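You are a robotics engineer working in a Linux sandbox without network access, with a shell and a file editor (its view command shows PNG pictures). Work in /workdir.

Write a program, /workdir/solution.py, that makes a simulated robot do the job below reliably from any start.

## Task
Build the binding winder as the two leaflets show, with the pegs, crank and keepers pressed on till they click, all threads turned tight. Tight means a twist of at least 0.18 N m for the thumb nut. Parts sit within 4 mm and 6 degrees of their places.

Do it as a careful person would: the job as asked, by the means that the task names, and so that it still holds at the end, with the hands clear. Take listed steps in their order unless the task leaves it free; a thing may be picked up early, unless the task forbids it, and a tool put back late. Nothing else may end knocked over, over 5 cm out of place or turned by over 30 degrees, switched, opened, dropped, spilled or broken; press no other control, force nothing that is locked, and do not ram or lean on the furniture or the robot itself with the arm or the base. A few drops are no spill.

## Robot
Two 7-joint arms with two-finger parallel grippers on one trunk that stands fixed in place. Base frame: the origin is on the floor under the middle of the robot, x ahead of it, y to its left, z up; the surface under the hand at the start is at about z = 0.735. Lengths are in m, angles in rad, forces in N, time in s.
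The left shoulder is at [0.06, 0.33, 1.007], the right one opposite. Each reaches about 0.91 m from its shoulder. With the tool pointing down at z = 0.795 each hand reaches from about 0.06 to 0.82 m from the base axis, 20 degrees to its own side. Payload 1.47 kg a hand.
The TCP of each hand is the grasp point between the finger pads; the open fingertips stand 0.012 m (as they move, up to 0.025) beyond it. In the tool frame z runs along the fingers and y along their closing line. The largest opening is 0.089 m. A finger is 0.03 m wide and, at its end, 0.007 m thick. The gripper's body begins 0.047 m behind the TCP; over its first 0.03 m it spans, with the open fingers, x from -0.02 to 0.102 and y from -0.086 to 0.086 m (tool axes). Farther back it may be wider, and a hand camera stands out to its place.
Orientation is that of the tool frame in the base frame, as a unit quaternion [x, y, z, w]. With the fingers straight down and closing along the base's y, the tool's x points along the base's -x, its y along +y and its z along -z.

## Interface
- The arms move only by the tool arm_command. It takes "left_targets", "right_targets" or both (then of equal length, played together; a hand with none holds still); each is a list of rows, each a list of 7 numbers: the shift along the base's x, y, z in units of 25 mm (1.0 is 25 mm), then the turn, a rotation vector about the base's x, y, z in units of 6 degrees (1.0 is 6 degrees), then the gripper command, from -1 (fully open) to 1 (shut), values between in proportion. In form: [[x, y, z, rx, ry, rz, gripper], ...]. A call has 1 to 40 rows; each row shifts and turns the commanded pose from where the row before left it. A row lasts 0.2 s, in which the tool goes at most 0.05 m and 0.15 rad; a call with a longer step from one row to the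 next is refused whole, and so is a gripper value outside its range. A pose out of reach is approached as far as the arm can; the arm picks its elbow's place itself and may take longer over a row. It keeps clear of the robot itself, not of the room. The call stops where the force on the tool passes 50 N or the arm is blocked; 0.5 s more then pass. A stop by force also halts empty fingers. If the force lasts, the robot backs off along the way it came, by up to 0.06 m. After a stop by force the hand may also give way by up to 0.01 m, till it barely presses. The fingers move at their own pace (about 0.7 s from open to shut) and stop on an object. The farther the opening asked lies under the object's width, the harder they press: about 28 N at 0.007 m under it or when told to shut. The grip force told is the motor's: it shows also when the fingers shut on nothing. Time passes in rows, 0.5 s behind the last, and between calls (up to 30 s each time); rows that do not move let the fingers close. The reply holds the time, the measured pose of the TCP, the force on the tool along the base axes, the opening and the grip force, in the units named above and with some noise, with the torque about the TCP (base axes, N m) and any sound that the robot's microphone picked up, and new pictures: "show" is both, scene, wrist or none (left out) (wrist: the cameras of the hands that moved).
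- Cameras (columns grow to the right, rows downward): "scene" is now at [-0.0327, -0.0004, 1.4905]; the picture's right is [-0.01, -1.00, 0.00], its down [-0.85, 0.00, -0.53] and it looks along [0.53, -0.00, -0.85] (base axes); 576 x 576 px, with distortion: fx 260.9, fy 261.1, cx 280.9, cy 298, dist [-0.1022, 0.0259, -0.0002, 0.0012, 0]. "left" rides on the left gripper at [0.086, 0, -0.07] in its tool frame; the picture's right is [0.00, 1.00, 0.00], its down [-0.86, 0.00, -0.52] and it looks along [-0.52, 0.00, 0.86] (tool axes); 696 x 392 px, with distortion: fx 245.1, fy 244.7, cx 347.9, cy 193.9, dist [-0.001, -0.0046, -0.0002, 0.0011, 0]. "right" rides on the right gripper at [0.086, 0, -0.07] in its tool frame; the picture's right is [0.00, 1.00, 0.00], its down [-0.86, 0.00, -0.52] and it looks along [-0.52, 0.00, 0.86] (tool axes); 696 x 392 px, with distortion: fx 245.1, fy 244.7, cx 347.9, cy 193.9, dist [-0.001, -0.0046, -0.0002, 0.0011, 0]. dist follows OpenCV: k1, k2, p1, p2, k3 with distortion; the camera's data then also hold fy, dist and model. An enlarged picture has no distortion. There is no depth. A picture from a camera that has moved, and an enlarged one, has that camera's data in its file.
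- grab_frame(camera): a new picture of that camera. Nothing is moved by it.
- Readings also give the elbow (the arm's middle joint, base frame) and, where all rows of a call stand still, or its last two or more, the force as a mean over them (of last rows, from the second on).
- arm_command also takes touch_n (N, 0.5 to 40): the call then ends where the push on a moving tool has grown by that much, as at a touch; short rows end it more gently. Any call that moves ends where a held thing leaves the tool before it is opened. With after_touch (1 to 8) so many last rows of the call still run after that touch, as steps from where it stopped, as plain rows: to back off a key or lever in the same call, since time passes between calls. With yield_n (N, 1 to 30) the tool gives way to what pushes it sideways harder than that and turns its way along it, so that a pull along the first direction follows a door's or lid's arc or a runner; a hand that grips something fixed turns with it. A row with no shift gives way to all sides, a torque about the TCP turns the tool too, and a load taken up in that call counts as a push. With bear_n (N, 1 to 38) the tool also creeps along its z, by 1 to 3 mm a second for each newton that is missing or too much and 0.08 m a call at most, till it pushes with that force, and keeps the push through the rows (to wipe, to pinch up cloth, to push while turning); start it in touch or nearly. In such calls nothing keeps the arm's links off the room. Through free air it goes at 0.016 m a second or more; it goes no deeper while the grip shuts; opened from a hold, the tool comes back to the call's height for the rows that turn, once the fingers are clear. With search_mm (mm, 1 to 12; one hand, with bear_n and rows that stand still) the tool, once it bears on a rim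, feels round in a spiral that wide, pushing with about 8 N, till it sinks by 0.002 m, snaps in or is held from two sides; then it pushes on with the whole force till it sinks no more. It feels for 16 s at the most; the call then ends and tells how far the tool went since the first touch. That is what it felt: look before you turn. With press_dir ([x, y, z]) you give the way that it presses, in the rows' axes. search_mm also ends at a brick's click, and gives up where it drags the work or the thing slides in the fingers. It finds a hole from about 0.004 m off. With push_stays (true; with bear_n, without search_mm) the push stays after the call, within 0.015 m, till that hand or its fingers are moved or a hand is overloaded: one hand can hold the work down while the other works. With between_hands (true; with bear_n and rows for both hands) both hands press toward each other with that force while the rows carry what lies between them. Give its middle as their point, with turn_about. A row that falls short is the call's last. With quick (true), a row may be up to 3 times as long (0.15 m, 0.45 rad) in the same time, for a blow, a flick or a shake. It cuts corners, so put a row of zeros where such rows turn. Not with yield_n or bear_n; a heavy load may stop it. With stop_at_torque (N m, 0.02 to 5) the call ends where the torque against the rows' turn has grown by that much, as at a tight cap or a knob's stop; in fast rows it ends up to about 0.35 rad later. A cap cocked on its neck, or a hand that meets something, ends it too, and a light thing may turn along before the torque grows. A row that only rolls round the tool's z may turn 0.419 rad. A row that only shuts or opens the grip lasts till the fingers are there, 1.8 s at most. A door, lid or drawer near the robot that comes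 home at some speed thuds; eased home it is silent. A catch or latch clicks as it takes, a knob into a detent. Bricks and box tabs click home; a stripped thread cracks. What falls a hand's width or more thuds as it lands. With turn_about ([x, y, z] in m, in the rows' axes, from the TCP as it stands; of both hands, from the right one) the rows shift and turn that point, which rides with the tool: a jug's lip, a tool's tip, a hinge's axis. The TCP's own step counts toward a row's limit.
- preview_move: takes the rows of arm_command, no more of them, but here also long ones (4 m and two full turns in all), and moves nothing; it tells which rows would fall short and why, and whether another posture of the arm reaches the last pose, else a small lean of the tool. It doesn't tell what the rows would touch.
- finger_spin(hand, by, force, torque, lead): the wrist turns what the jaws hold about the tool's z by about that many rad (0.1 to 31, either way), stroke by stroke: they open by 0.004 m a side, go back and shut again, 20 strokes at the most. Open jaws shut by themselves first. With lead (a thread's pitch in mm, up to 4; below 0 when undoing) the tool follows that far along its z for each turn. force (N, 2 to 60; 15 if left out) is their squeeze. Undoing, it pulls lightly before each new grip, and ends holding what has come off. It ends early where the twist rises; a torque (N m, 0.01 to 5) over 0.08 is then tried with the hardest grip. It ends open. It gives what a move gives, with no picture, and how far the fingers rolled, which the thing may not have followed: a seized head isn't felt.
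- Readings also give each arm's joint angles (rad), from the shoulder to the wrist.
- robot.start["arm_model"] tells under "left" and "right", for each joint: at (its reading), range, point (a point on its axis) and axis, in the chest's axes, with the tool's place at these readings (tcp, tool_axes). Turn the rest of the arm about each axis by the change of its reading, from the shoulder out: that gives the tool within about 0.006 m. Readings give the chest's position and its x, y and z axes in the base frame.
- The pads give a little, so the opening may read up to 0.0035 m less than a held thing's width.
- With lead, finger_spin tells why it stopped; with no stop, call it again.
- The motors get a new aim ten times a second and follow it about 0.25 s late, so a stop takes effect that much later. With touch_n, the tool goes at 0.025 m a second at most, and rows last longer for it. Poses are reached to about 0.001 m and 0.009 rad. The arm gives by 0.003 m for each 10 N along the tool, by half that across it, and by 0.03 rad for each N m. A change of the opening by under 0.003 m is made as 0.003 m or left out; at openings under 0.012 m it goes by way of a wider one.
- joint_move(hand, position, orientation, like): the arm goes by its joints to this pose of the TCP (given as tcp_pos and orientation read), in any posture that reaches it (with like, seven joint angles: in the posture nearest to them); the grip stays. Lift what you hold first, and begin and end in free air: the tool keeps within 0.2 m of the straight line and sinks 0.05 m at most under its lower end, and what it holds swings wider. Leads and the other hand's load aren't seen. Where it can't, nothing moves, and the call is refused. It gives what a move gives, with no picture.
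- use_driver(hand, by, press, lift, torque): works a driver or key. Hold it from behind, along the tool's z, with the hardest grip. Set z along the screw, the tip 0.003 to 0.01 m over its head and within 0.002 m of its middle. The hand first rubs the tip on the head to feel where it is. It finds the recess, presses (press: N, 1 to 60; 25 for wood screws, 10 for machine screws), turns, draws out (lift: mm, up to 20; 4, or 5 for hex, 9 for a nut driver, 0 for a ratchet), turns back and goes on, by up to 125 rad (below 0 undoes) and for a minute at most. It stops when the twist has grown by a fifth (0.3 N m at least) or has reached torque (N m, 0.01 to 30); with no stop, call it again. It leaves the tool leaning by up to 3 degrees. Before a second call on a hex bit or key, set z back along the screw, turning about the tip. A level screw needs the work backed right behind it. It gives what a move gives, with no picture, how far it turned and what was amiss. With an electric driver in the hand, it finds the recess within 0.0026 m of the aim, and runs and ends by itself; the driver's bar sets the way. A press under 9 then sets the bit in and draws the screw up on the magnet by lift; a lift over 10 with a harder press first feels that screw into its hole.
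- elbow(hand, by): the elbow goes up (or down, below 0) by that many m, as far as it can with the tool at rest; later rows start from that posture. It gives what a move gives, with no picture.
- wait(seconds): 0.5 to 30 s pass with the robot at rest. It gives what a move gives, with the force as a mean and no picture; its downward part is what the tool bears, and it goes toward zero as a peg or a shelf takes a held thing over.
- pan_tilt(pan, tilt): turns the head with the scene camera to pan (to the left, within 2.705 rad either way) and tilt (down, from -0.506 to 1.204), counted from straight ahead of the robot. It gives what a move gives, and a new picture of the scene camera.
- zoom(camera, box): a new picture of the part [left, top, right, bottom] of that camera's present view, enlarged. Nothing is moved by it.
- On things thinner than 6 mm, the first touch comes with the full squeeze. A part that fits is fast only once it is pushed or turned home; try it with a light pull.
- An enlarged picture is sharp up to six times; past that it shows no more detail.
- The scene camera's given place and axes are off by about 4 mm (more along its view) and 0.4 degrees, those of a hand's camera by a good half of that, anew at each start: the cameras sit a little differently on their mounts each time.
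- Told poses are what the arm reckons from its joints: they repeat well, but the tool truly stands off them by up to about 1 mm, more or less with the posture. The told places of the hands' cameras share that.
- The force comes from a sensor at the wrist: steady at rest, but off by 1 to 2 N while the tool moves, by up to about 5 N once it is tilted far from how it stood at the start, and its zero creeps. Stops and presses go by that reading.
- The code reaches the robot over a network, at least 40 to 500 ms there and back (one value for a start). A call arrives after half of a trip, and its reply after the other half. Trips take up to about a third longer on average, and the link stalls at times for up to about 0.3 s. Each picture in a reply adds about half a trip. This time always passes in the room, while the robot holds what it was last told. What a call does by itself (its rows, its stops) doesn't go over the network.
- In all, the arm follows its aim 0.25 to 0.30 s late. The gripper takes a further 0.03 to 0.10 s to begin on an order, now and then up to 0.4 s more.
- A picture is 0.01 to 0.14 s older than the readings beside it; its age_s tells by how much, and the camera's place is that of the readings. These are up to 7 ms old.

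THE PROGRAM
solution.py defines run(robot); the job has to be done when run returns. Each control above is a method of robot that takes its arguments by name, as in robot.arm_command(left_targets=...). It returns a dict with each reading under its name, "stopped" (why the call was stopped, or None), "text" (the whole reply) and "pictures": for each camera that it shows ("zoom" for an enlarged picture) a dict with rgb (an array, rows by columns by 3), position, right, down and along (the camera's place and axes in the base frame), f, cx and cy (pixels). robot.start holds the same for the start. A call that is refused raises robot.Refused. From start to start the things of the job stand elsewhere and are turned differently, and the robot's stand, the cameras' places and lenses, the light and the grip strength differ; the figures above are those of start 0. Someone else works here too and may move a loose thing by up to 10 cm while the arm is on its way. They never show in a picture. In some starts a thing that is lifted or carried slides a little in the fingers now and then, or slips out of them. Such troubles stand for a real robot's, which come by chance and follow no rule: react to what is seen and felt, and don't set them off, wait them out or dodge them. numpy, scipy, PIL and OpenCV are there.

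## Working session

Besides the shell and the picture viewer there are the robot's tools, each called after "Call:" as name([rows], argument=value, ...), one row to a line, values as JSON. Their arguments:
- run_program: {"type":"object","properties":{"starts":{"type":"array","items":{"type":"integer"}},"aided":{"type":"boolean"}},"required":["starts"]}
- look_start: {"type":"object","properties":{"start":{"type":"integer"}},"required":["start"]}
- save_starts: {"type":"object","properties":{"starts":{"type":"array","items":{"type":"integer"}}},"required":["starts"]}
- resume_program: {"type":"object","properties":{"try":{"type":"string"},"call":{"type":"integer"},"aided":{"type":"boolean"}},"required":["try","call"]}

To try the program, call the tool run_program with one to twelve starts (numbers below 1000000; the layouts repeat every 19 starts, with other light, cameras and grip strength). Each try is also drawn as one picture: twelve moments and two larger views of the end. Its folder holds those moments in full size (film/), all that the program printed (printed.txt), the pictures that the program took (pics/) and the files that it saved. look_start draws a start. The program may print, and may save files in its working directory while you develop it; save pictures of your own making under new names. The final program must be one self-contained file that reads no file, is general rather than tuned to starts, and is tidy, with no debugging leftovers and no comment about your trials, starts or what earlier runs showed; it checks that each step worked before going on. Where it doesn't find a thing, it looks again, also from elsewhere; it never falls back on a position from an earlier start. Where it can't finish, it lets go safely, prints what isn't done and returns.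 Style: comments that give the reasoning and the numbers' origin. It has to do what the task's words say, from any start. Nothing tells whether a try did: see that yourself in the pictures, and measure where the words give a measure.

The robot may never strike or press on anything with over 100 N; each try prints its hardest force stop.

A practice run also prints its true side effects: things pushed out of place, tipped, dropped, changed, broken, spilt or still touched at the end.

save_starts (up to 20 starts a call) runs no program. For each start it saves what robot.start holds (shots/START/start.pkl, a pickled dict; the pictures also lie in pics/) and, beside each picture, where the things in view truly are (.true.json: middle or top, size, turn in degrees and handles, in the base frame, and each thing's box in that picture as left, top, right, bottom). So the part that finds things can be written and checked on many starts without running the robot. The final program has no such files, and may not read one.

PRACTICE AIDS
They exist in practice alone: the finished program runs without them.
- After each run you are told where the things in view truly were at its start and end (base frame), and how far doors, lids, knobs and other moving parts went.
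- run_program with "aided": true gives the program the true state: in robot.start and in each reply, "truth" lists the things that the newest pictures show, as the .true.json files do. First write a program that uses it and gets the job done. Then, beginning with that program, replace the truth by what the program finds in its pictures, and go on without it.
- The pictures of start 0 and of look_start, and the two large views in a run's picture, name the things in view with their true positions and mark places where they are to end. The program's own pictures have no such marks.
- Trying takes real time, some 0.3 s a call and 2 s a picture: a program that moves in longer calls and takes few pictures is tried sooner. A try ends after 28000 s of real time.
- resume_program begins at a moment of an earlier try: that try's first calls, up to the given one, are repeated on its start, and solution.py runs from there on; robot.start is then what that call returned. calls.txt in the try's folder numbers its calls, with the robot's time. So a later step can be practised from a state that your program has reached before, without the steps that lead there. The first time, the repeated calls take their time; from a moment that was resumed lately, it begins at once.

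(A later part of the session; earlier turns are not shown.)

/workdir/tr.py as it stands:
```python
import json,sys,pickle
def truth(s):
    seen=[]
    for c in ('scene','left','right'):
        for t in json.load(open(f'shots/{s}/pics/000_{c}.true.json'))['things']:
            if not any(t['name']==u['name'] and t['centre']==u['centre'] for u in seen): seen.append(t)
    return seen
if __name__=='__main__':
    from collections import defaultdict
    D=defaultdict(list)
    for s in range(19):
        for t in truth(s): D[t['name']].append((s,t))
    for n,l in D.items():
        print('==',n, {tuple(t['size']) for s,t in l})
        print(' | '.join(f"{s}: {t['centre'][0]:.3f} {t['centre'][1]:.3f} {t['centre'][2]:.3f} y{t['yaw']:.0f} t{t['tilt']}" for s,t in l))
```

```bash
cd /workdir && cat src/j_eyes.py
```

```text
# ---------------------------------------------------------------------------------------------
# Looking
# ---------------------------------------------------------------------------------------------

GOOD_SHARE = 0.5                # a right fit finds 70 to 90 % of a model's edges, a wrong one under half
# How far a part leans as a rule: the axle has a millimetre of play all round in the block's 22 mm deep hole.
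AXLE_LEAN, UPRIGHT_LEAN, OTHER_LEAN = 4.5 * DEG, 0.6 * DEG, 1.5 * DEG
# Where the table can be, before the board is found; the last two points are the leaflets' tops.
TABLE_AT_FIRST = np.array([(x, y, TABLE_Z) for x in (0.15, 0.5, 0.85) for y in (-0.5, 0.1, 0.68)]
                          + [(0.92, y, 1.0) for y in (-0.5, 0.4)])
# Until the parts are found, the space that they may stand in is kept clear.
UNSEEN = Shape([cuboid((-500, 500), (-250, 300), (0, 150))], spacing=20 * MM)


class Lookout:
    """Keeps the picture of the world up to date, and moves the arms through it."""

    def __init__(self, robot):
        self.rig, self.world = Rig(robot), None
        self.hands = self.rig.hands
        self.stock = ["axle", "roll", "disc", "nut", "crank"] + ["peg", "upright", "keeper"] * 2
        self.all_found = False

    def room(self, hand, *left_out, care=1.0, parked=False):
        """The hand's surroundings, with the other arm where it is or, for planning, parked."""
        other = hand.other
        unseen = [] if self.all_found else [(UNSEEN, self.world.board)]
        return Room(self.world, [hand.load, *left_out], (other.name, PARKED[other.name] if parked else other.q, other.width),
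                    unseen, care)

    def park(self, hand):
        hand.travel(PARKED[hand.name], self.room(hand))

    def go_to(self, hand, q):
        self.park(hand.other)
        hand.travel(q, self.room(hand))

    def hover(self, hand, points, yaws):
        """Take the hand, fingers down, to one of the points; False if none is in reach."""
        candidates = [(0.5 * k, tool_down(p, yaw)) for k, p in enumerate(points) for yaw in yaws]
        stance = self.room(hand, parked=True).stance(hand.name, candidates, hand.width, 0)
        if stance:
            self.go_to(hand, stance[2])
            hand.command([hand.row()])
        return bool(stance)

    def overview(self):
        """The whole table in the head camera, with the arms out of the way."""
        for hand in self.hands.values():
            self.park(hand)
        return self.rig.survey("scene", TABLE_AT_FIRST, 3, 2)

    def furnish(self, view):
        """A new world with the board, the leaflets, the base and the block."""
        board = find_board(view)
        # A leaflet that is not made out is taken to fill all the room behind the board.
        leaflets = [find_leaflet(view, board, *leaflet) or (cuboid((-620, 620), (200, 500), (0, 270)), board)
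                    for leaflet in LEAFLETS]
        self.world = World(board, leaflets)
        if len(find_parts(view, self.world, FLATS)) < 2:
            raise Setback("the base or the rest block is not in view")
        return [self.world.all(kind)[0] for kind in FLATS]

    def turn_head(self, point):
        aim = point - self.rig.told("scene")[:3, 3]
        reply = self.rig.call("pan_tilt", pan=float(np.arctan2(aim[1], aim[0])),
                              tilt=float(np.clip(np.arctan2(-aim[2], np.hypot(*aim[:2])), 0, 1.2)))
        self.rig.lenses["scene"] = reply["pictures"]["scene"]

    def set_up(self):
        """Find the fixed things, and the errors of all three cameras."""
        for hand in self.hands.values():
            hand.swing_through(short_legs(hand.name, hand.q, PARKED[hand.name]))
        for aim in ((0.45, 0.05, TABLE_Z), (0.55, 0.15, TABLE_Z), (0.4, 0, TABLE_Z)):
            try:
                flats = self.furnish(self.rig.survey("scene", TABLE_AT_FIRST, 3, 2))
                for hand, flat in zip(self.hands.values(), flats):
                    self.calibrate_hand(hand, flat)
                return self.calibrate_head(flats)
            except Setback as setback:
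                print(f"Looking again: {setback}")
                self.turn_head(np.array(aim))
                for hand in self.hands.values() if self.world else ():
                    self.park(hand)
        raise GiveUp("the work place could not be made out")

    def calibrate_hand(self, hand, flat):
        """Three views of a flat part, with nothing but the last joint turned between them, give the camera's mount."""
        above = np.r_[flat.T[:2, 3], 0.96]
        inward = unit((SHOULDER[hand.name] - above) * (1, 1, 0))
        if not self.hover(hand, [above + inward * step for step in (0, 0.05, 0.1, 0.15)], np.arange(8) * np.pi / 4):
            raise Setback(f"the {flat.kind} is out of reach")
        self.find_again(hand, flat)
        views, sign = [], JOINT_SIGN[hand.name][6]
        for last_joint in (-2, 0, 2):
            hand.command(hand.roll_rows(sign * (last_joint - hand.q[6]) + 1e-3) + [hand.row()] * 2)
            views.append(self.rig.look(hand.name, flat.corners, 0.02))
        flat.T = slide_onto_edges(views[1], flat.shape, flat.T, 10 * MM)
        # The task gives the mounts' errors as a good half of 4 mm and 0.4 degrees.
        correction, (flat.T,), share = calibrate(
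            views, [(flat.shape, flat.T, self.world.resting(flat.kind, 0.005))], 2.5 * MM, 0.3 * DEG)
        if share < GOOD_SHARE:
            raise Setback(f"the {hand.name} camera's views of the {flat.kind} do not agree")
        self.rig.corrections[hand.name] = correction

    def calibrate_head(self, measured):
        """The head camera's error, from where it shows the parts that the hands' cameras have measured."""
        view = self.overview()
        pairs = [(flat, seen.T) for flat, seen in zip(measured, self.furnish(view)) if norm(flat.middle - seen.middle) < 0.025]
        if pairs:
            shift = np.mean([(flat.T - T)[:3, 3] for flat, T in pairs], 0)
            board = shifted(self.world.board, shift * (1, 1, 0))
            things = [(flat.shape, flat.T, near_pose(flat.shape, flat.T, MM, 0.005)) for flat, _ in pairs]
            things.append((SHAPES["board"], board, near_pose(SHAPES["board"], board, (0.01, 0.01, MM), (0.002, 0.002, 0.02))))
            self.rig.corrections["scene"] = calibrate([view], things, 5 * MM, 0.4 * DEG, shift @ view.told[:3, :3])[0]
            view.T = view.told @ self.rig.corrections["scene"]
            self.furnish(view)
        self.take_stock(view)

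    def vantages(self, first):
        """Views of the table: the given one, and then the hands' from above and from both sides."""
        yield first
        for yaw, across, hand in itertools.product((0, np.pi), (0.3, 0.05), self.hands.values()):
            middle = carry(self.world.board, (-SIDE[hand.name] * across, 0, 0))
            above = [np.r_[middle[0] + (0.08 if yaw else 0) - back, middle[1], 1.05] for back in (0, 0.07, 0.14)]
            if not hand.load and self.hover(hand, above, [yaw + turn for turn in (-0.5, 0, 0.5)]):
                yield self.rig.survey(hand.name, middle + rectangle(0, 0, 0, 0.3, 0.25), 2, 2)

    def take_stock(self, view=None):
        """Find all the parts that lie about, afresh."""
        view = view or self.overview()
        for thing in self.world.loose():
            self.world.things.remove(thing)
        flats = [thing for thing in self.world.things if thing.kind in FLATS]
        missing, self.all_found = list(self.stock), False
        for thing in self.world.things:
            if thing.carrier:
                missing.remove(thing.kind)
        for view in self.vantages(view):
            flats = [flat for flat in flats if not self.refind(view, flat)]
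            for thing in find_parts(view, self.world, missing):
                missing.remove(thing.kind)
            if not missing and not flats:
                break
        self.all_found = True
        if flats:
            raise GiveUp(f"the {flats[0].kind} is no longer to be seen")

    def refind(self, view, thing):
        """Look for a loose thing anywhere in the view, and correct its pose; False if it is not there."""
        everything = self.world.things
        self.world.things = [other for other in everything if other is not thing and not other.rides_on(thing)]
        found = find_parts(view, self.world, [thing.kind], thing.T)
        self.world.things = everything
        for again in found:
            thing.T = nearest_twin(thing.kind, again.T, thing.T)
        return bool(found)

    def find_again(self, hand, thing):
        """Look at a loose thing with the hand's camera, and all round its place if it has been moved."""
        if self.refind(self.rig.look(hand.name, thing.corners, 0.025), thing):
            return
        around = thing.middle + rectangle(0, 0, 0, 0.14, 0.14)
        if not (self.refind(self.rig.survey(hand.name, around, 2, 2), thing)
                and self.refind(self.rig.look(hand.name, thing.corners, 0.025), thing)):
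            raise Setback(f"the {thing.kind} is not where it was")

    def measure_flat(self, views, flat):
        """Measure the base or the block, which may have been pushed a little."""
        others, knowledge = self.world.pieces(flat), self.world.resting(flat.kind, 0.005)
        starts = flat.T, slide_onto_edges(views[0], flat.shape, flat.T, 12 * MM, others)
        T, share = best_fit(fit(views, flat.shape, start, knowledge, 4 * MM, others) for start in starts)
        if share < GOOD_SHARE:
            raise Setback(f"the {flat.kind} is not where it was")
        flat.T = T

    def measure_standing(self, views, thing, rise=0.0):
        """Measure a part that stands in its seat, or up to rise above it, and may lean.  False if it is not there."""
        shape, seat, others = thing.shape, thing.seat, self.world.pieces(thing)
        # What sits on the axle tips with it, about the axle's foot.
        root = seat.carrier.seat if seat.carrier.kind.startswith("axle") else seat
        lean = AXLE_LEAN if root.carrier.kind == "block" else UPRIGHT_LEAN if thing.kind == "upright" else OTHER_LEAN
        keyed, foot = thing.kind in ("upright", "keeper"), root.T[:3, 3]

        def turned_like(T, other):
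            T = nearest_twin(thing.kind, T, other)
            return T if keyed else T @ spin(yaw_of(inverse(T) @ other))

        placed = turned_like(seat.T, thing.T)
        upright = placed if root is seat else turned_like(root.T @ seat.offset, thing.T)
        play = 0.5 * MM + rise * np.abs(seat.axis @ upright[:3, :3]) + OTHER_LEAN * norm(seat.T[:3, 3] - foot) * (EX + EY)

        def knowledge(T):
            return near_pose(shape, turned_like(upright, T), play, (lean, lean, DEG if keyed else 0.3),
                             upright[:3, :3], carry(inverse(upright), foot))(T)

        starts = [thing.T] + [shifted(placed, seat.axis * rise * share) for share in ((0, 0.5, 1) if rise else (0,))]
        if lean == AXLE_LEAN:
            starts += [turned(upright, rot(heading(way * DEG) * lean), foot) for way in range(0, 360, 45)]
        T, share = best_fit(fit(views, shape, start, knowledge, 3 * MM, others) for start in starts)
        if thing.kind in ("crank", "reel"):
            spun = [(T if share > GOOD_SHARE else placed) @ spin(a * DEG) for a in range(0, 360, 15)]
            T, share = best_fit(fit(views, shape, start, knowledge, 3 * MM, others) for start in spun)
        if share > GOOD_SHARE:
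            thing.T = T
        return share > GOOD_SHARE

    def measure_stand(self, views, thing, rise=0.0):
        """Measure a thing and what it stands in."""
        if thing.carrier is None:
            return self.measure_flat(views, thing)
        # What is under the thing may be hidden.  If it has been moved instead, the thing will not be found either.
        with contextlib.suppress(Setback):
            self.measure_stand(views, thing.carrier)
        if not self.measure_standing(views, thing, rise):
            raise Setback(f"the {thing.kind} is not in its place")

    def view_of(self, hand, thing):
        return self.rig.look(hand.name, thing.corners, 0.012)

    def views_of(self, hand, thing):
        """One view of the thing, and one of each thing under it."""
        return ([] if thing.carrier is None else self.views_of(hand, thing.carrier)) + [self.view_of(hand, thing)]

    def inspect(self, thing, rise=0.0):
        """Measure a seated thing from above, with either hand and from either side.  False if it is not there."""
        top = np.r_[thing.middle[:2], thing.corners[:, 2].max()]
        for yaw, hand in itertools.product((0, np.pi), sorted(self.hands.values(), key=lambda h: norm(SHOULDER[h.name] - top))):
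            if not hand.load:
                hand.set_opening(FULL_OPENING)
                if self.hover(hand, [top + UP * z for z in (0.08, 0.12)], [yaw + turn for turn in (-1, -0.5, 0, 0.5, 1)]):
                    with contextlib.suppress(Setback):
                        self.measure_stand(self.views_of(hand, thing), thing, rise)
                        return True
        return False

    def view_load(self, hand):
        return self.rig.look(hand.name, hand.load.corners, 0.012, hand.load).in_frame(hand.T)

    def measure_load(self, views, hand):
        """Measure how the part sits in the fingers.  It may have slid or turned between the pads, but not off them."""
        thing, shape, held = hand.load, hand.load.shape, hand.load.offset
        pads = UP * (fingertip(hand.width) - 8 * MM)
        pivot = carry(inverse(held), pads)
        T, share = fit(views, shape, held, near_pose(shape, held, (MM, 0.5 * MM, MM), (0.015, 0.04, 0.015), pivot=pivot), 2 * MM)
        loosely = near_pose(shape, held, (6 * MM, 0.5 * MM, 6 * MM), (0.03, 0.3, 0.03), pivot=pivot)
        starts = [turned(held, rot(EY * a * DEG), pads) for a in (0, -7, 7, -16, 16, -28, 28)]
        starts += [slide_onto_edges(views[0], shape, start, 12 * MM) for start in starts]
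        # The farther the part would have slid, the better that has to fit.
        fits = [(T, share)] + [fit(views, shape, start, loosely, 4 * MM) for start in starts]
        T, share = max(fits, key=lambda f: f[1] - min(0.12, 15 * distance(thing.kind, f[0], T)))
        if share < 0.8 * GOOD_SHARE:
            raise Setback(f"the {thing.kind} cannot be made out in the fingers")
        thing.offset = T
```

```bash
cd /workdir && cat src/f_world.py && cat src/z_dev.py && cat dv.py | head -120
```

```text
# ---------------------------------------------------------------------------------------------
# What is where
# ---------------------------------------------------------------------------------------------

FLATS = ("base", "block")       # these stay where they are, and the other parts go on them


class Thing:
    """A part.  Its pose is kept relative to its carrier, if it has one: a hand, or the part on which it has its seat."""

    def __init__(self, kind, T):
        self.kind, self.carrier, self.seat, self.offset = kind, None, None, T

    @property
    def shape(self):
        return SHAPES[self.kind]

    @property
    def T(self):
        return self.offset if self.carrier is None else self.carrier.T @ self.offset

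    @T.setter
    def T(self, T):
        self.offset = T if self.carrier is None else inverse(self.carrier.T) @ T

    @property
    def middle(self):
        return carry(self.T, self.shape.centre)

    @property
    def corners(self):
        return carry(self.T, self.shape.corners)

    def rides_on(self, other):
        return self.carrier is other or (isinstance(self.carrier, Thing) and self.carrier.rides_on(other))

    def put(self, T, hand=None, seat=None):
        self.carrier, self.seat = seat.carrier if seat else hand, seat
        self.T = T


class World:
    def __init__(self, board, leaflets):
        self.board, self.leaflets, self.things = board, leaflets, []

    def all(self, kind):
        return [thing for thing in self.things if thing.kind == kind]

    def loose(self):
        return [thing for thing in self.things if thing.carrier is None and thing.kind not in FLATS]

    def pieces(self, *left_out):
        """Every piece that may hide something, with its pose."""
        return [(s, thing.T) for thing in self.things if thing not in left_out for s in thing.shape.solids]

    def table(self):
        """Corners of the table top as far back as the leaflets: 1.25 m wide, the board near its front."""
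        return carry(self.board, rectangle(0, 0.13, 0, 0.585, 0.32))

    def floor(self, points, kind=None):
        """Height of what lies under the points: table, board, or the top of the base or block."""
        height = np.full(len(points), TABLE_Z)
        flats = [thing for thing in self.things if thing.kind in FLATS and kind not in FLATS]
        for T, shape in [(self.board, SHAPES["board"])] + [(thing.T, thing.shape) for thing in flats]:
            size = shape.corners.max(0)
            top = T[2, 3] + size[2]
            # What stands beside a thing and seems to reach into it by a few millimetres does not lie on it.
            beside = points[:, 2].min() < top - 6 * MM
            over = (np.abs(carry(inverse(T), points)[:, :2]) < size[:2] - 3 * MM * beside).all(1)
            if shape is not SHAPES["board"]:
                over &= points[:, 2] > top - 5 * MM
            height[over] = np.maximum(height[over], top)
        return height

    def settled(self, kind, T):
        """The pose lowered or raised until the part touches what is under it."""
        skin = carry(T, SHAPES[kind].skin)
        return shifted(T, -UP * (skin[:, 2] - self.floor(skin, kind)).min())

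    def at_edge(self, kind, T):
        """The outward directions of those edges of the board that run under the part."""
        local = carry(inverse(self.board) @ T, SHAPES[kind].corners)
        return [self.board[:3, k] * side for k, half in ((0, 0.38), (1, 0.17)) for side in (-1, 1)
                if (side * local[:, k]).min() - 6 * MM < half < (side * local[:, k]).max() + 6 * MM]

    def resting(self, kind, tilt):
        """Knowledge for a fit: the part lies on something, within this tilt of a way in which it can lie."""
        def knowledge(T):
            expected = shifted(levelled(kind, T)[0], self.settled(kind, T)[:3, 3] - T[:3, 3])
            return near_pose(SHAPES[kind], expected, (0.02, 0.02, (0.25 + tilt) * MM), (tilt, tilt, 0.5))(T)
        return knowledge

    def fit_resting(self, views, kind, T, reach, others=()):
        """Poses of a loose part near T, level and aslant, each with the share of its edges that were found."""
        shape = SHAPES[kind]
        fits = [fit(views, shape, levelled(kind, T)[0], self.resting(kind, 0.005), reach, others)]
        starts, middle = [] if kind in FLATS else [T], carry(fits[0][0], shape.centre)
        if shape.radius < 0.05:
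            starts += [turned(fits[0][0], rot(np.cross(UP, outward) * a * DEG), middle)
                       for outward in self.at_edge(kind, T) for a in (15, 33)]
        return fits + [fit(views, shape, start, self.resting(kind, 0.3), reach, others) for start in starts]

    def overlaps(self, kind, T):
        """Whether the part would lie well inside another."""
        skin = carry(T, SHAPES[kind].skin[::3])
        return any(solid.gap(carry(inverse(thing.T), skin)).min() < -4 * MM for thing in self.things
                   if norm(thing.middle - T[:3, 3]) < thing.shape.radius + 2 * SHAPES[kind].radius
                   for solid in thing.shape.solids)

    def oddity(self, kind, T):
        """A pose that is seldom seen has to fit better by this much to be believed."""
        level, usual = levelled(kind, T)
        slant = norm(rotvec(level[:3, :3] @ T[:3, :3].T))
        return 0.1 * (not usual) + min(1, slant / (3 * DEG)) * (0.03 if self.at_edge(kind, T) else 0.12)


def nearest_twin(kind, T, expected):
    """Of the poses in which the part looks as it does at T, the one that is turned least from the expected one."""
    twins = [T @ twin for twin in [np.eye(4), *TWINS.get(kind, [])]]
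    if kind in ROUND:
        between = [P[:3, :3].T @ expected[:3, :3] for P in twins]
        twins = [P @ spin(np.arctan2(R[1, 0] - R[0, 1], R[0, 0] + R[1, 1])) for P, R in zip(twins, between)]
    return max(twins, key=lambda P: np.sum(P[:3, :3] * expected[:3, :3]))


def distance(kind, T, other):
    """How far the part's farthest corner moves between two poses."""
    corners = SHAPES[kind].corners
    return np.linalg.norm(carry(nearest_twin(kind, T, other), corners) - carry(other, corners), axis=1).max()


def levelled(kind, T):
    """The pose turned into the nearest way in which the part can lie, and whether that is its usual way."""
    up = T[2, :3]
    sides = [(S[:3, :3] @ side, k) for k, side in enumerate(RESTS[kind]) for S in [np.eye(4), *TWINS.get(kind, [])]]
    if kind in ROUND:
        sides = [(heading(np.arctan2(up[1], up[0])) * np.hypot(*side[:2]) + UP * side[2], k) for side, k in sides]
    side, k = max(sides, key=lambda s: s[0] @ up)
    usual = k == 0 or kind == "reel" or (kind == "crank" and k == 1)
    return turned(T, swing(T[:3, :3] @ side, UP), carry(T, SHAPES[kind].centre)), usual


# ---------------------------------------------------------------------------------------------
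# Finding the parts by colour and outline
# ---------------------------------------------------------------------------------------------

class Colours:
    """For each colour a map of the view: 1 where it shows, -1 on bare board or table, 0 where nothing can be told."""

    def __init__(self, view, world):
        self.view = view
        self.open = view.cover([world.table()]) & ~view.cover(
            [carry(T, solid.corners) for solid, T in world.leaflets + view.screens])
        logs = np.log(cv2.GaussianBlur(view.rgb.astype(np.float32), (0, 0), 1) + 8)
        on_board = view.cover([carry(world.board, SHAPES["board"].corners)])
        # Board and table are grey: they give the white balance.  Parts differ from them by over 0.25 in hue.
        tint = logs[..., ::2] - logs[..., 1:2]
        grey = self.open & (np.abs(tint).max(2) < 0.25)
        if grey.sum() < 200:
            grey = np.ones_like(grey)
        red, blue = np.moveaxis(tint - np.median(tint[grey][::7], 0), 2, 0)
        # The table is 0.6 brighter than the board (in logarithms); soft shadows go with a wide median.
        light = logs[..., 1] + 0.6 * on_board
        light -= np.median(light[grey][::7])
        coarse = np.clip(np.where(grey, light, 0)[::6, ::6] * 60 + 160, 0, 255).astype(np.uint8)
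        window = int(np.clip(0.11 / view.pixel_size(view.on_plane(view.centre, BOARD_Z)) / 12, 3, 40)) * 2 + 1
        light -= (cv2.resize(cv2.medianBlur(coarse, window), light.shape[::-1]).astype(np.float32) - 160) / 60
        coloured = np.hypot(red, blue) > 0.22
        hue = np.arctan2(blue, red) / DEG
        masks = {name: coloured & (low < hue) & (hue <= high) for name, low, high in (
            ("pink", 12, 70), ("red", -17, 12), ("brown", -56, -17), ("wood", -70, -45), ("gold", -110, -66))}
        masks["teal"] = red < -0.25
        masks["brown"] &= (hue > -49) | (light < 0)
        dark = np.clip(-(light + 0.22) / 0.1, -1, 1)
        self.maps = {name: np.where(mask, 1, np.where(coloured | (dark == 1), -0.3, -1)) for name, mask in masks.items()}
        # The shade beside the leaflets is as dark as a black part.
        shade = view.cover([carry(T, solid.corners * (1.2, 1, 1)) for solid, T in world.leaflets])
        self.maps["black"] = np.where(coloured, -0.3, dark) * ~shade
        self.maps = {name: (values * self.open).astype(np.float32) for name, values in self.maps.items()}

    def strike_out(self, shape, T):
        """Take a known part's own colours off the maps.  Dark wood in shade may pass for black."""
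        for solid in shape.solids:
            if solid.colour:
                covered = cv2.dilate(self.view.cover([carry(T, solid.corners)]).astype(np.uint8), np.ones((5, 5)))
                for colour in [solid.colour] + ["black"] * (solid.colour == "brown"):
                    np.minimum(self.maps[colour], np.where(covered, -0.2, 1), out=self.maps[colour])

    def silhouettes(self, shape, T, scale):
        """Small masks of the shape, one for each colour; their middle is where the shape's middle shows."""
        middle = carry(T, shape.centre)
        half = int(1.35 * shape.radius / self.view.pixel_size(middle) * scale) + 4
        pixel, masks = self.view.project(middle), {}
        for solid in shape.solids:
            if solid.colour:
                points = ((self.view.project(carry(T, solid.corners)) - pixel) * scale + half) * 16
                mask = masks.setdefault(solid.colour, np.zeros((2 * half + 1,) * 2, np.uint8))
                cv2.fillConvexPoly(mask, cv2.convexHull(points.astype(np.int32)), 1, shift=4)
        return masks, half

    def agreement(self, shape, T, scale=None, around=0):
        """How well the colours suit the shape (1 at best), at its place or shifted by up to so many small pixels."""
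        scale = scale or min(1, 24 * self.view.pixel_size(carry(T, shape.centre)) / shape.radius)
        masks, half = self.silhouettes(shape, T, scale)
        corner = self.view.project(carry(T, shape.centre)) * scale - half - around
        total, area = 0, max(1, sum(int(mask.sum()) for mask in masks.values()))
        for colour, mask in masks.items():
            patch = cv2.warpAffine(self.maps[colour], np.c_[np.eye(2) * scale, -corner], (2 * (half + around) + 1,) * 2)
            rim = cv2.dilate(mask, np.ones((7, 7))) - cv2.dilate(mask, np.ones((3, 3)))
            total = total + cv2.matchTemplate(patch, mask.astype(np.float32), cv2.TM_CCORR) \
                - cv2.matchTemplate(np.maximum(patch, 0), rim.astype(np.float32), cv2.TM_CCORR)
        return total / area

    def guesses(self, world, kind):
        """Rough poses of this kind of part, from every patch of its main colour."""
        view, shape = self.view, SHAPES[kind]
        colour = next(solid.colour for solid in shape.solids if solid.colour)
        patches = cv2.morphologyEx((self.maps[colour] > 0.5).astype(np.uint8), cv2.MORPH_OPEN, np.ones((3, 3)))
        count, _, boxes, _ = cv2.connectedComponentsWithStats(cv2.dilate(patches, np.ones((5, 5))))
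        for left, top, width, height, area in sorted(boxes[1:count].tolist(), key=lambda box: -box[4])[:8]:
            pixel = np.array([left + width / 2, top + height / 2])
            size = view.pixel_size(view.on_plane(pixel, BOARD_Z))
            if area * size ** 2 < 0.12 * shape.radius ** 2:
                continue
            scale = min(1, 20 * size / shape.radius)
            around, found = int(max(width, height) * scale / 2) + 6, []
            for side, up in enumerate(RESTS[kind]):
                still = kind in ROUND and abs(up[2]) > 0.99
                for yaw in np.arange(0, 1 if still else 360, 12) * DEG:
                    R = rot(UP * yaw) @ swing(up, UP)
                    rise = (R @ shape.centre)[2] - (shape.corners @ R[2]).min()
                    T = pose(R, view.on_plane(pixel, BOARD_Z + rise) - R @ shape.centre)
                    merits = self.agreement(shape, T, scale, around)
                    for _ in range(2):
                        _, merit, _, place = cv2.minMaxLoc(merits)
                        found.append((merit, side, R, rise, pixel + (np.array(place) - around) / scale))
                        cv2.circle(merits, place, 10, -1, -1)
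            kept = []
            for merit, side, R, rise, where in sorted(found, key=lambda f: -f[0]):
                alike = [k for k in kept if norm(k[0] - where) * size < 0.5 * shape.radius]
                same_side = [k for k in alike if k[1] == side]
                if merit < max([0.12] + [k[3] - 0.3 for k in alike]) or len(alike) > 5 or len(same_side) > 2 or any(
                        norm(rotvec(k[2] @ S[:3, :3] @ R.T)) < 20 * DEG
                        for k in same_side for S in [np.eye(4), *TWINS.get(kind, [])]):
                    continue
                kept.append((where, side, R, merit))
                floors = world.floor(view.on_plane(where, BOARD_Z + rise) + circle(0, 0, 0.1, 12 * MM, 8), kind)
                for z in {*floors, min(floors.min(), BOARD_Z)}:
                    yield pose(R, view.on_plane(where, z + rise) - R @ shape.centre)

    def rating(self, world, kind, T, share):
        """One figure for how believable a pose is: by its edges, its colours, and how much it accounts for."""
        shape = SHAPES[kind]
        agreement = float(self.agreement(shape, T)[0, 0])
        if agreement < 0.15 or share < 0.35 or world.overlaps(kind, T):
            return 0
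        length = len(visible_edges(self.view, shape, T)[0]) * shape.spacing
        return share + agreement + 0.2 * np.log(max(length, MM) / 0.2) - world.oddity(kind, T)


def find_parts(view, world, kinds, expected=None):
    """The parts of these kinds (one for each entry) that the view shows and the world lacks; they are added to it.

    A pose that is expected is tried as well, and what is found close to it is believed more readily.
    """
    colours, missing, candidates, found = Colours(view, world), list(kinds), [], []
    for thing in world.things:
        colours.strike_out(thing.shape, thing.T)
    for kind in dict.fromkeys(kinds):
        shape, guesses = SHAPES[kind], list(colours.guesses(world, kind))
        if expected is not None:
            guesses += [expected, slide_onto_edges(view, shape, expected, 8 * MM, world.pieces())]
        for guess in guesses:
            others = world.pieces() if expected is not None else ()
            candidates += [(kind, *f) for f in world.fit_resting([view], kind, guess, 3 * MM + 0.05 * shape.radius, others)]

    def rating(kind, T, share):
        near = expected is not None and distance(kind, T, expected) < 6 * MM
        return max(colours.rating(world, kind, T, share), near * (share + 0.15 - world.oddity(kind, T))) + 0.05 * near

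    while missing:
        rated = sorted(((rating(*c), c) for c in candidates if c[0] in missing), key=lambda r: -r[0])
        candidates = [candidate for merit, candidate in rated if merit > 0.8]
        if not candidates:
            break
        kind, T, _ = candidates.pop(0)
        found.append(Thing(kind, T))
        world.things.append(found[-1])
        missing.remove(kind)
        colours.strike_out(SHAPES[kind], T)
    return found


# ============================ DEVELOPMENT LOGGING (not in the final program) ============================
import pickle, time, traceback, copy, os
_LOG = open("log.txt", "w"); _T0 = time.time(); _S = {"n": 0, "t": 0, "truth": {}, "rec": []}
_NAME = {'base': 'winder base', 'upright': 'forked upright', 'axle': 'reel axle', 'roll': 'binding roll', 'disc': 'reel disc', 'keeper': 'fork keeper',
         'peg': 'guide peg', 'nut': 'thumb nut', 'crank': 'red crank', 'block': 'spindle rest block'}
_STD = ('time_s', 'left_', 'right_', 'chest', 'head pan', 'left joints', 'right joints')
np.set_printoptions(precision=1, suppress=True, linewidth=200)
def _log(*a): print(f"{_S['n']:4d} {_S['t']:6.1f}", *a, file=_LOG, flush=True)
_print = print
def print(*a, **k):
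    _print(*a, **k)
    if 'file' not in k: _log('PRINT', *a)
_call = Rig.call
def _rig_call(self, control, **a):
    try: r = _call(self, control, **a)
    except Refusal as e:
        _S['n'] += 1; _log('REFUSED', control, str(e)[:300], self.readings.get(a.get('hand', '') + '_joint angles'), [round(x, 3) for x in a.get('like', [])]); raise
    _S['n'] += 1; _S['t'] = r.get('time_s', _S['t'])
    if 'truth' in r and r.get('pictures'): _S['truth'] = r['truth']
    extra = [l for l in r['text'].split('\n') if l and not l.startswith(_STD)]
    if control in ('arm_command', 'joint_move'):
        h = a.get('hand') or ('left' if 'left_targets' in a else 'right'); rows = a.get(h + '_targets', [])
        opts = {k: v for k, v in a.items() if k in ('touch_n', 'bear_n', 'search_mm', 'stop_at_torque')}
        _log('   .', control[0], h[0], len(rows), opts or '', np.array(r[h + '_tcp_pos']) * 1000, 'F', r[h + '_force'], 'Tz', r[h + '_torque'][2], 'w', round(r[h + '_grip_width'] * 1000, 1),
             *(['dq', round(float(np.abs(np.array(r[h + '_joint angles']) - a['like']).max()), 2)] if 'like' in a else []), *extra)
    elif [l for l in extra if 'heard' in l or 'sound' in l]: _log('   .', control, *extra)
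    return r
Rig.call = _rig_call
_zoom = Rig.zoom
def _rig_zoom(self, *a):
    v = _zoom(self, *a); v.call = _S['z'] = _S.get('z', 0) + 1; return v
Rig.zoom = _rig_zoom
_inframe = View.in_frame
def _in_frame(self, T):
    v = _inframe(self, T); v.call = getattr(self, 'call', None); return v
View.in_frame = _in_frame
def _pack(v):
    return dict(camera=v.camera, T=v.T, f=v.f, centre=v.centre, call=getattr(v, 'call', None), screens=[(s.corners, T) for s, T in v.screens],
                png=None if getattr(v, 'call', None) else cv2.imencode('.png', v.rgb)[1])
def _snap(w): return dict(board=w.board, leaflets=[(s.corners, T) for s, T in w.leaflets], things=[(t.kind, t.T, t.carrier is not None) for t in w.things])
def _truth(thing):
    L = [t for t in (_S['truth'] or []) if t['name'] == _NAME.get(thing.kind.split('+')[0].replace('reel', 'axle'))]
    if not L: return ''
    m = thing.middle if thing.kind in _NAME else carry(thing.T, (0, 0, 0.067))
    t = min(L, key=lambda t: norm(t['centre'] - m))
    return f"| truth off {(m - t['centre']) * 1000} tilt {angle_between(thing.T[:3, 2], UP) / DEG:.1f}/{t['tilt']} yaw {yaw_of(thing.T) / DEG:.1f}/{t['yaw']}"
_fit = fit
def fit(*a, **k):
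    r = _fit(*a, **k); _S.setdefault('fits', []).append(r); return r
def _share(T):
    F = _S.pop('fits', [])
    return max([s for P, s in F if norm((P - T)[:3, 3]) < 1e-6] or [-max([s for _, s in F] or [0])])
def _watch(name, thing_of, views_of):
    inner = getattr(Lookout, name)
    def outer(self, *a):
        thing = thing_of(*a); before, off = thing.T.copy(), thing.offset.copy(); _S['fits'] = []; t0 = time.time(); ok = 'raised'
        rec = dict(name=name, n=_S['n'], kind=thing.kind, before=before, offset=off, world=_snap(self.world), index=self.world.things.index(thing), views=[_pack(v) for v in views_of(*a)], truth=_S['truth'])
        if name == 'measure_standing': rec['seat'] = (thing.seat.T, thing.seat.carrier.T, a[2:])
        if name == 'measure_load': rec['width'] = a[1].width
        try:
            ok = inner(self, *a); return ok
        finally:
            P = thing.offset if name == 'measure_load' else thing.T
            d = inverse(off) @ thing.offset; rec.update(after=P.copy(), ok=ok); _S['rec'].append(rec)
            mv = (carry(thing.offset, thing.shape.centre) - carry(off, thing.shape.centre)) if name == 'measure_load' else thing.middle - carry(before, thing.shape.centre)
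            sh = max([s for _, s in _S['fits']] or [0]) if name == 'refind' else _share(P)
            seat = f"seat off {carry(inverse(thing.seat.T), thing.T[:3, 3]) * 1000}" if name == 'measure_standing' else ''
            _log(f" M{len(_S['rec']) - 1}", name, thing.kind, '' if ok is None else ok, f"share {sh:.2f} moved {mv * 1000} turn {rotvec(d[:3, :3]) / DEG} {seat} {time.time() - t0:.0f}s", _truth(thing))
    setattr(Lookout, name, outer)
_watch('refind', lambda v, t: t, lambda v, t: [v])
_watch('measure_flat', lambda v, t: t, lambda v, t: v)
_watch('measure_standing', lambda v, t, *r: t, lambda v, *r: v)
_watch('measure_load', lambda v, h: h.load, lambda v, h: v)
def _describe(r):
    T = r.path[1]; return f"{r.hand[0]} w{r.width * 1000:.0f} tilt{angle_between(T[:3, 2], -UP) / DEG:.0f} az{np.arctan2(T[1, 2], T[0, 2]) / DEG:.0f} c{r.cost:.1f} short{r.short * 1000:.0f} open{r.opening * 1000:.0f} care{r.care}"
_plan = Handler.plan
def _h_plan(self, things, seat):
    t0 = time.time(); _S['rec'].append(dict(name='plan', n=_S['n'], kind=seat.kind, world=_snap(self.world))); r = _plan(self, things, seat)
    _log(f"PLAN M{len(_S['rec']) - 1}", seat.kind, _describe(r[1]), '->', _describe(r[2]), 'seat' if r[2].seat else 'stopover', f"{time.time() - t0:.0f}s real {time.time() - _T0:.0f}"); return r
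Handler.plan = _h_plan
def _announce(cls, name):
    inner = getattr(cls, name)
    def outer(self, *a):
        _log(name.upper(), *[x.kind for x in a if hasattr(x, 'kind')]); r = inner(self, *a)
        if name == 'take_stock':
            for t in self.world.things: _log('     ', t.kind, t.middle * 1000, _truth(t))
        if name.startswith('calibrate'): _log('     ', {k: (C[:3, 3] * 1000, rotvec(C[:3, :3]) / DEG * 10) for k, C in self.rig.corrections.items()})
        return r
    setattr(cls, name, outer)
for _c, _n in ((Lookout, 'take_stock'), (Lookout, 'inspect'), (Lookout, 'calibrate_hand'), (Lookout, 'calibrate_head'), (Handler, 'take'), (Handler, 'set_down'), (Handler, 'insert'), (Handler, 'press'), (Builder, 'screw_nut')): _announce(_c, _n)
import sys, types, zlib, base64
_M = sys.modules['ckmod'] = types.ModuleType('ckmod')
for _c in (Builder, Rig, Hand, World, Thing, Seat, Solid): _c.__module__ = 'ckmod'; setattr(_M, _c.__name__, _c)
def _checkpoint(k, step):
    def outer(b, *a):
        robot, lenses, readings = b.rig.robot, b.rig.lenses, b.rig.readings
        b.rig.robot = None; b.rig.lenses = {c: {**L, 'rgb': np.zeros(L['rgb'].shape, np.uint8)} for c, L in lenses.items()}
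        b.rig.readings = {x: v for x, v in readings.items() if x not in ('pictures', 'truth')}
        pickle.dump((_S['n'], zlib.compress(pickle.dumps(b))), open(f'ck{k}.pkl', 'wb'))
        b.rig.robot, b.rig.lenses, b.rig.readings = robot, lenses, readings
        _log(f'STEP {k}', _NAMES[k], 'real', round(time.time() - _T0)); pickle.dump(_S['rec'], open('rec.pkl', 'wb'))
        return step(b, *a)
    return outer
_NAMES = [j[0] for j in JOB]
JOB[:] = [(j[0], _checkpoint(k, j[1]), *j[2:]) for k, j in enumerate(JOB)]
_run = run
def run(robot):
    JOB[:] = [JOB[k] for k in STEPS]
    if STATE:
        _S['n'], blob = pickle.loads(base64.b64decode(STATE)); b = pickle.loads(zlib.decompress(blob)); b.rig.robot = robot
        b.rig.readings.update({x: v for x, v in robot.start.items() if x != 'pictures'})
        Builder.__init__ = lambda self, robot: self.__dict__.update(b.__dict__)
    try: _run(robot)
    except BaseException:
        _log(traceback.format_exc()); _print(traceback.format_exc()[-400:])
    finally:
        _log('END real', round(time.time() - _T0)); pickle.dump(_S['rec'], open('rec.pkl', 'wb'))
import sys,pickle,time,numpy as np,cv2
from lib import *
from tr import truth
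np.set_printoptions(precision=2,suppress=True,linewidth=160)
NAME={'winder base':'base','forked upright':'upright','reel axle':'axle','binding roll':'roll','reel disc':'disc','fork keeper':'keeper','guide peg':'peg','thumb nut':'nut','red crank':'crank','winder project board':'board','spindle rest block':'block','leaflet':'leaflet','reel leaflet':'reel leaflet'}
def view_of(camera,p): return View(camera,p['rgb'],camera_pose(p),p['f'],(p['cx'],p['cy']))
def shots(run): return pickle.load(open(f'runs/{run}/shots.pkl','rb'))
def overlay(view,items,size=420,pad=1.15,gain=1.0,crop=True):
    """items: (shape,T,others) ; crop round the first"""
    if crop:
        px=view.project(carry(items[0][1],items[0][0].corners));c=(px.min(0)+px.max(0))/2;r=(px.max(0)-px.min(0)).max()/2*pad+4
        k=size/(2*r);o=c-r;wh=(size,size)
    else: k=size/view.rgb.shape[1];o=np.zeros(2);wh=(size,int(view.rgb.shape[0]*k))
    im=cv2.warpAffine(view.rgb,np.c_[np.eye(2)*k,-o*k],wh,flags=cv2.INTER_CUBIC)
    im=(255*(im/255.)**(1/gain)).astype(np.uint8)
    for it in items:
        for p in visible_edges(view,*it)[1]:
            cv2.circle(im,tuple(int(x) for x in np.round((p-o)*k*16)),14,(0,255,0),-1,cv2.LINE_AA,4)
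    return im
def label(im,t): cv2.putText(im,str(t),(3,14),0,0.5,(255,255,0),1,cv2.LINE_AA);return im
def sheet(ims,cols,out='v/a.png'):
    h=max(i.shape[0] for i in ims);w=max(i.shape[1] for i in ims);rows=-(-len(ims)//cols);o=np.zeros((rows*h,cols*w,3),np.uint8)
    for k,i in enumerate(ims): o[k//cols*h:k//cols*h+i.shape[0],k%cols*w:k%cols*w+i.shape[1]]=i
    cv2.imwrite(out,o[...,::-1])
def tool_of(read,h): return pose(Rotation.from_quat(read[h+'_orientation']).as_matrix(),read[h+'_tcp_pos'])
MOUNT=pose(np.c_[[0,1,0],unit([-0.8566,0,-0.516]),unit([-0.516,0,0.8566])],[0.0856,0,-0.0701])
def wview(x,C=np.eye(4)):
    v=view_of(x['cam'],x['pic']);v.told=tool_of(x['read'],x['cam'])@MOUNT;v.T=v.told@C;return v
SURV=[('011',0),('011',1),('011',6),('011',7)]+[('012',s) for s in(21,23,24,27,28,29,30,31,33,34,35,37)]
def mosaic(r,s): return stitch([view_of('scene',x['pic']) for x in shots(f'{r}_start{s}') if x['tag']=='tile'])
def rect(v,O,ex,ey,w,h,res):
    g=np.stack(np.meshgrid(np.arange(int(w/res)),np.arange(int(h/res))),-1)*res
    return cv2.remap(v.rgb,v.project(O+g[...,:1]*ex+g[...,1:]*ey).astype(np.float32),None,cv2.INTER_LINEAR)
def world_of(l):
    D={**pickle.load(open('worlds0.pkl','rb')),**pickle.load(open('worlds1.pkl','rb'))}
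    B,L,TH=D[l];W=World(B,L);W.things=[Thing(k,T) for k,T in TH];return W
LAYOUTS=[0,1,2,4,5,6,7,8,9,10,11,12,14,15,16,18]
def describe(r):
    T=r.path[1];return f"{r.hand[0]} w{r.width*1000:.0f} tilt{angle_between(T[:3,2],-UP)/DEG:.0f} az{np.arctan2(T[1,2],T[0,2])/DEG:.0f} c{r.cost:.1f}"+(f" short{r.short*1000:.0f}" if r.short else "")+(" narrow" if r.opening-r.width<.01 else "")
import glob,json
def recs(run): return pickle.load(open(f'runs/{run}/rec.pkl','rb'))
def rviews(run,rec):
    Z=sorted(glob.glob(f'runs/{run}/pics/*_zoom.png'),key=lambda p:int(p.split('/')[-1].split('_')[0]));out=[]
    for p in rec['views']:
        rgb=cv2.imread(Z[p['call']-1])[...,::-1].copy() if p['call'] else cv2.imdecode(p['png'],1)
        v=View(p['camera'],rgb,p['T'],p['f'],p['centre']);v.screens=[(Solid(c/MM),T) for c,T in p['screens']];out.append(v)
    return out
def rworld(rec):
    w=rec['world'];W=World(w['board'],[(Solid(c/MM),T) for c,T in w['leaflets']]);W.things=[Thing(k,T) for k,T,_ in w['things']];return W
def rshow(run,ks,size=300,gain=1.3,pad=1.3):
    R=recs(run);ims=[]
    for k in ks:
        r=R[k];W=rworld(r);oth=() if r['name']=='measure_load' else W.pieces(W.things[r['index']])
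        for v in rviews(run,r):
            sh=SHAPES[r['kind']];px=v.project(carry(r['after'],sh.centre))
            if v.contains(px,-100): ims.append(label(overlay(v,[(sh,r['after'],oth)],size,pad,gain),f"M{k} {r['kind']}"))
    return ims
```

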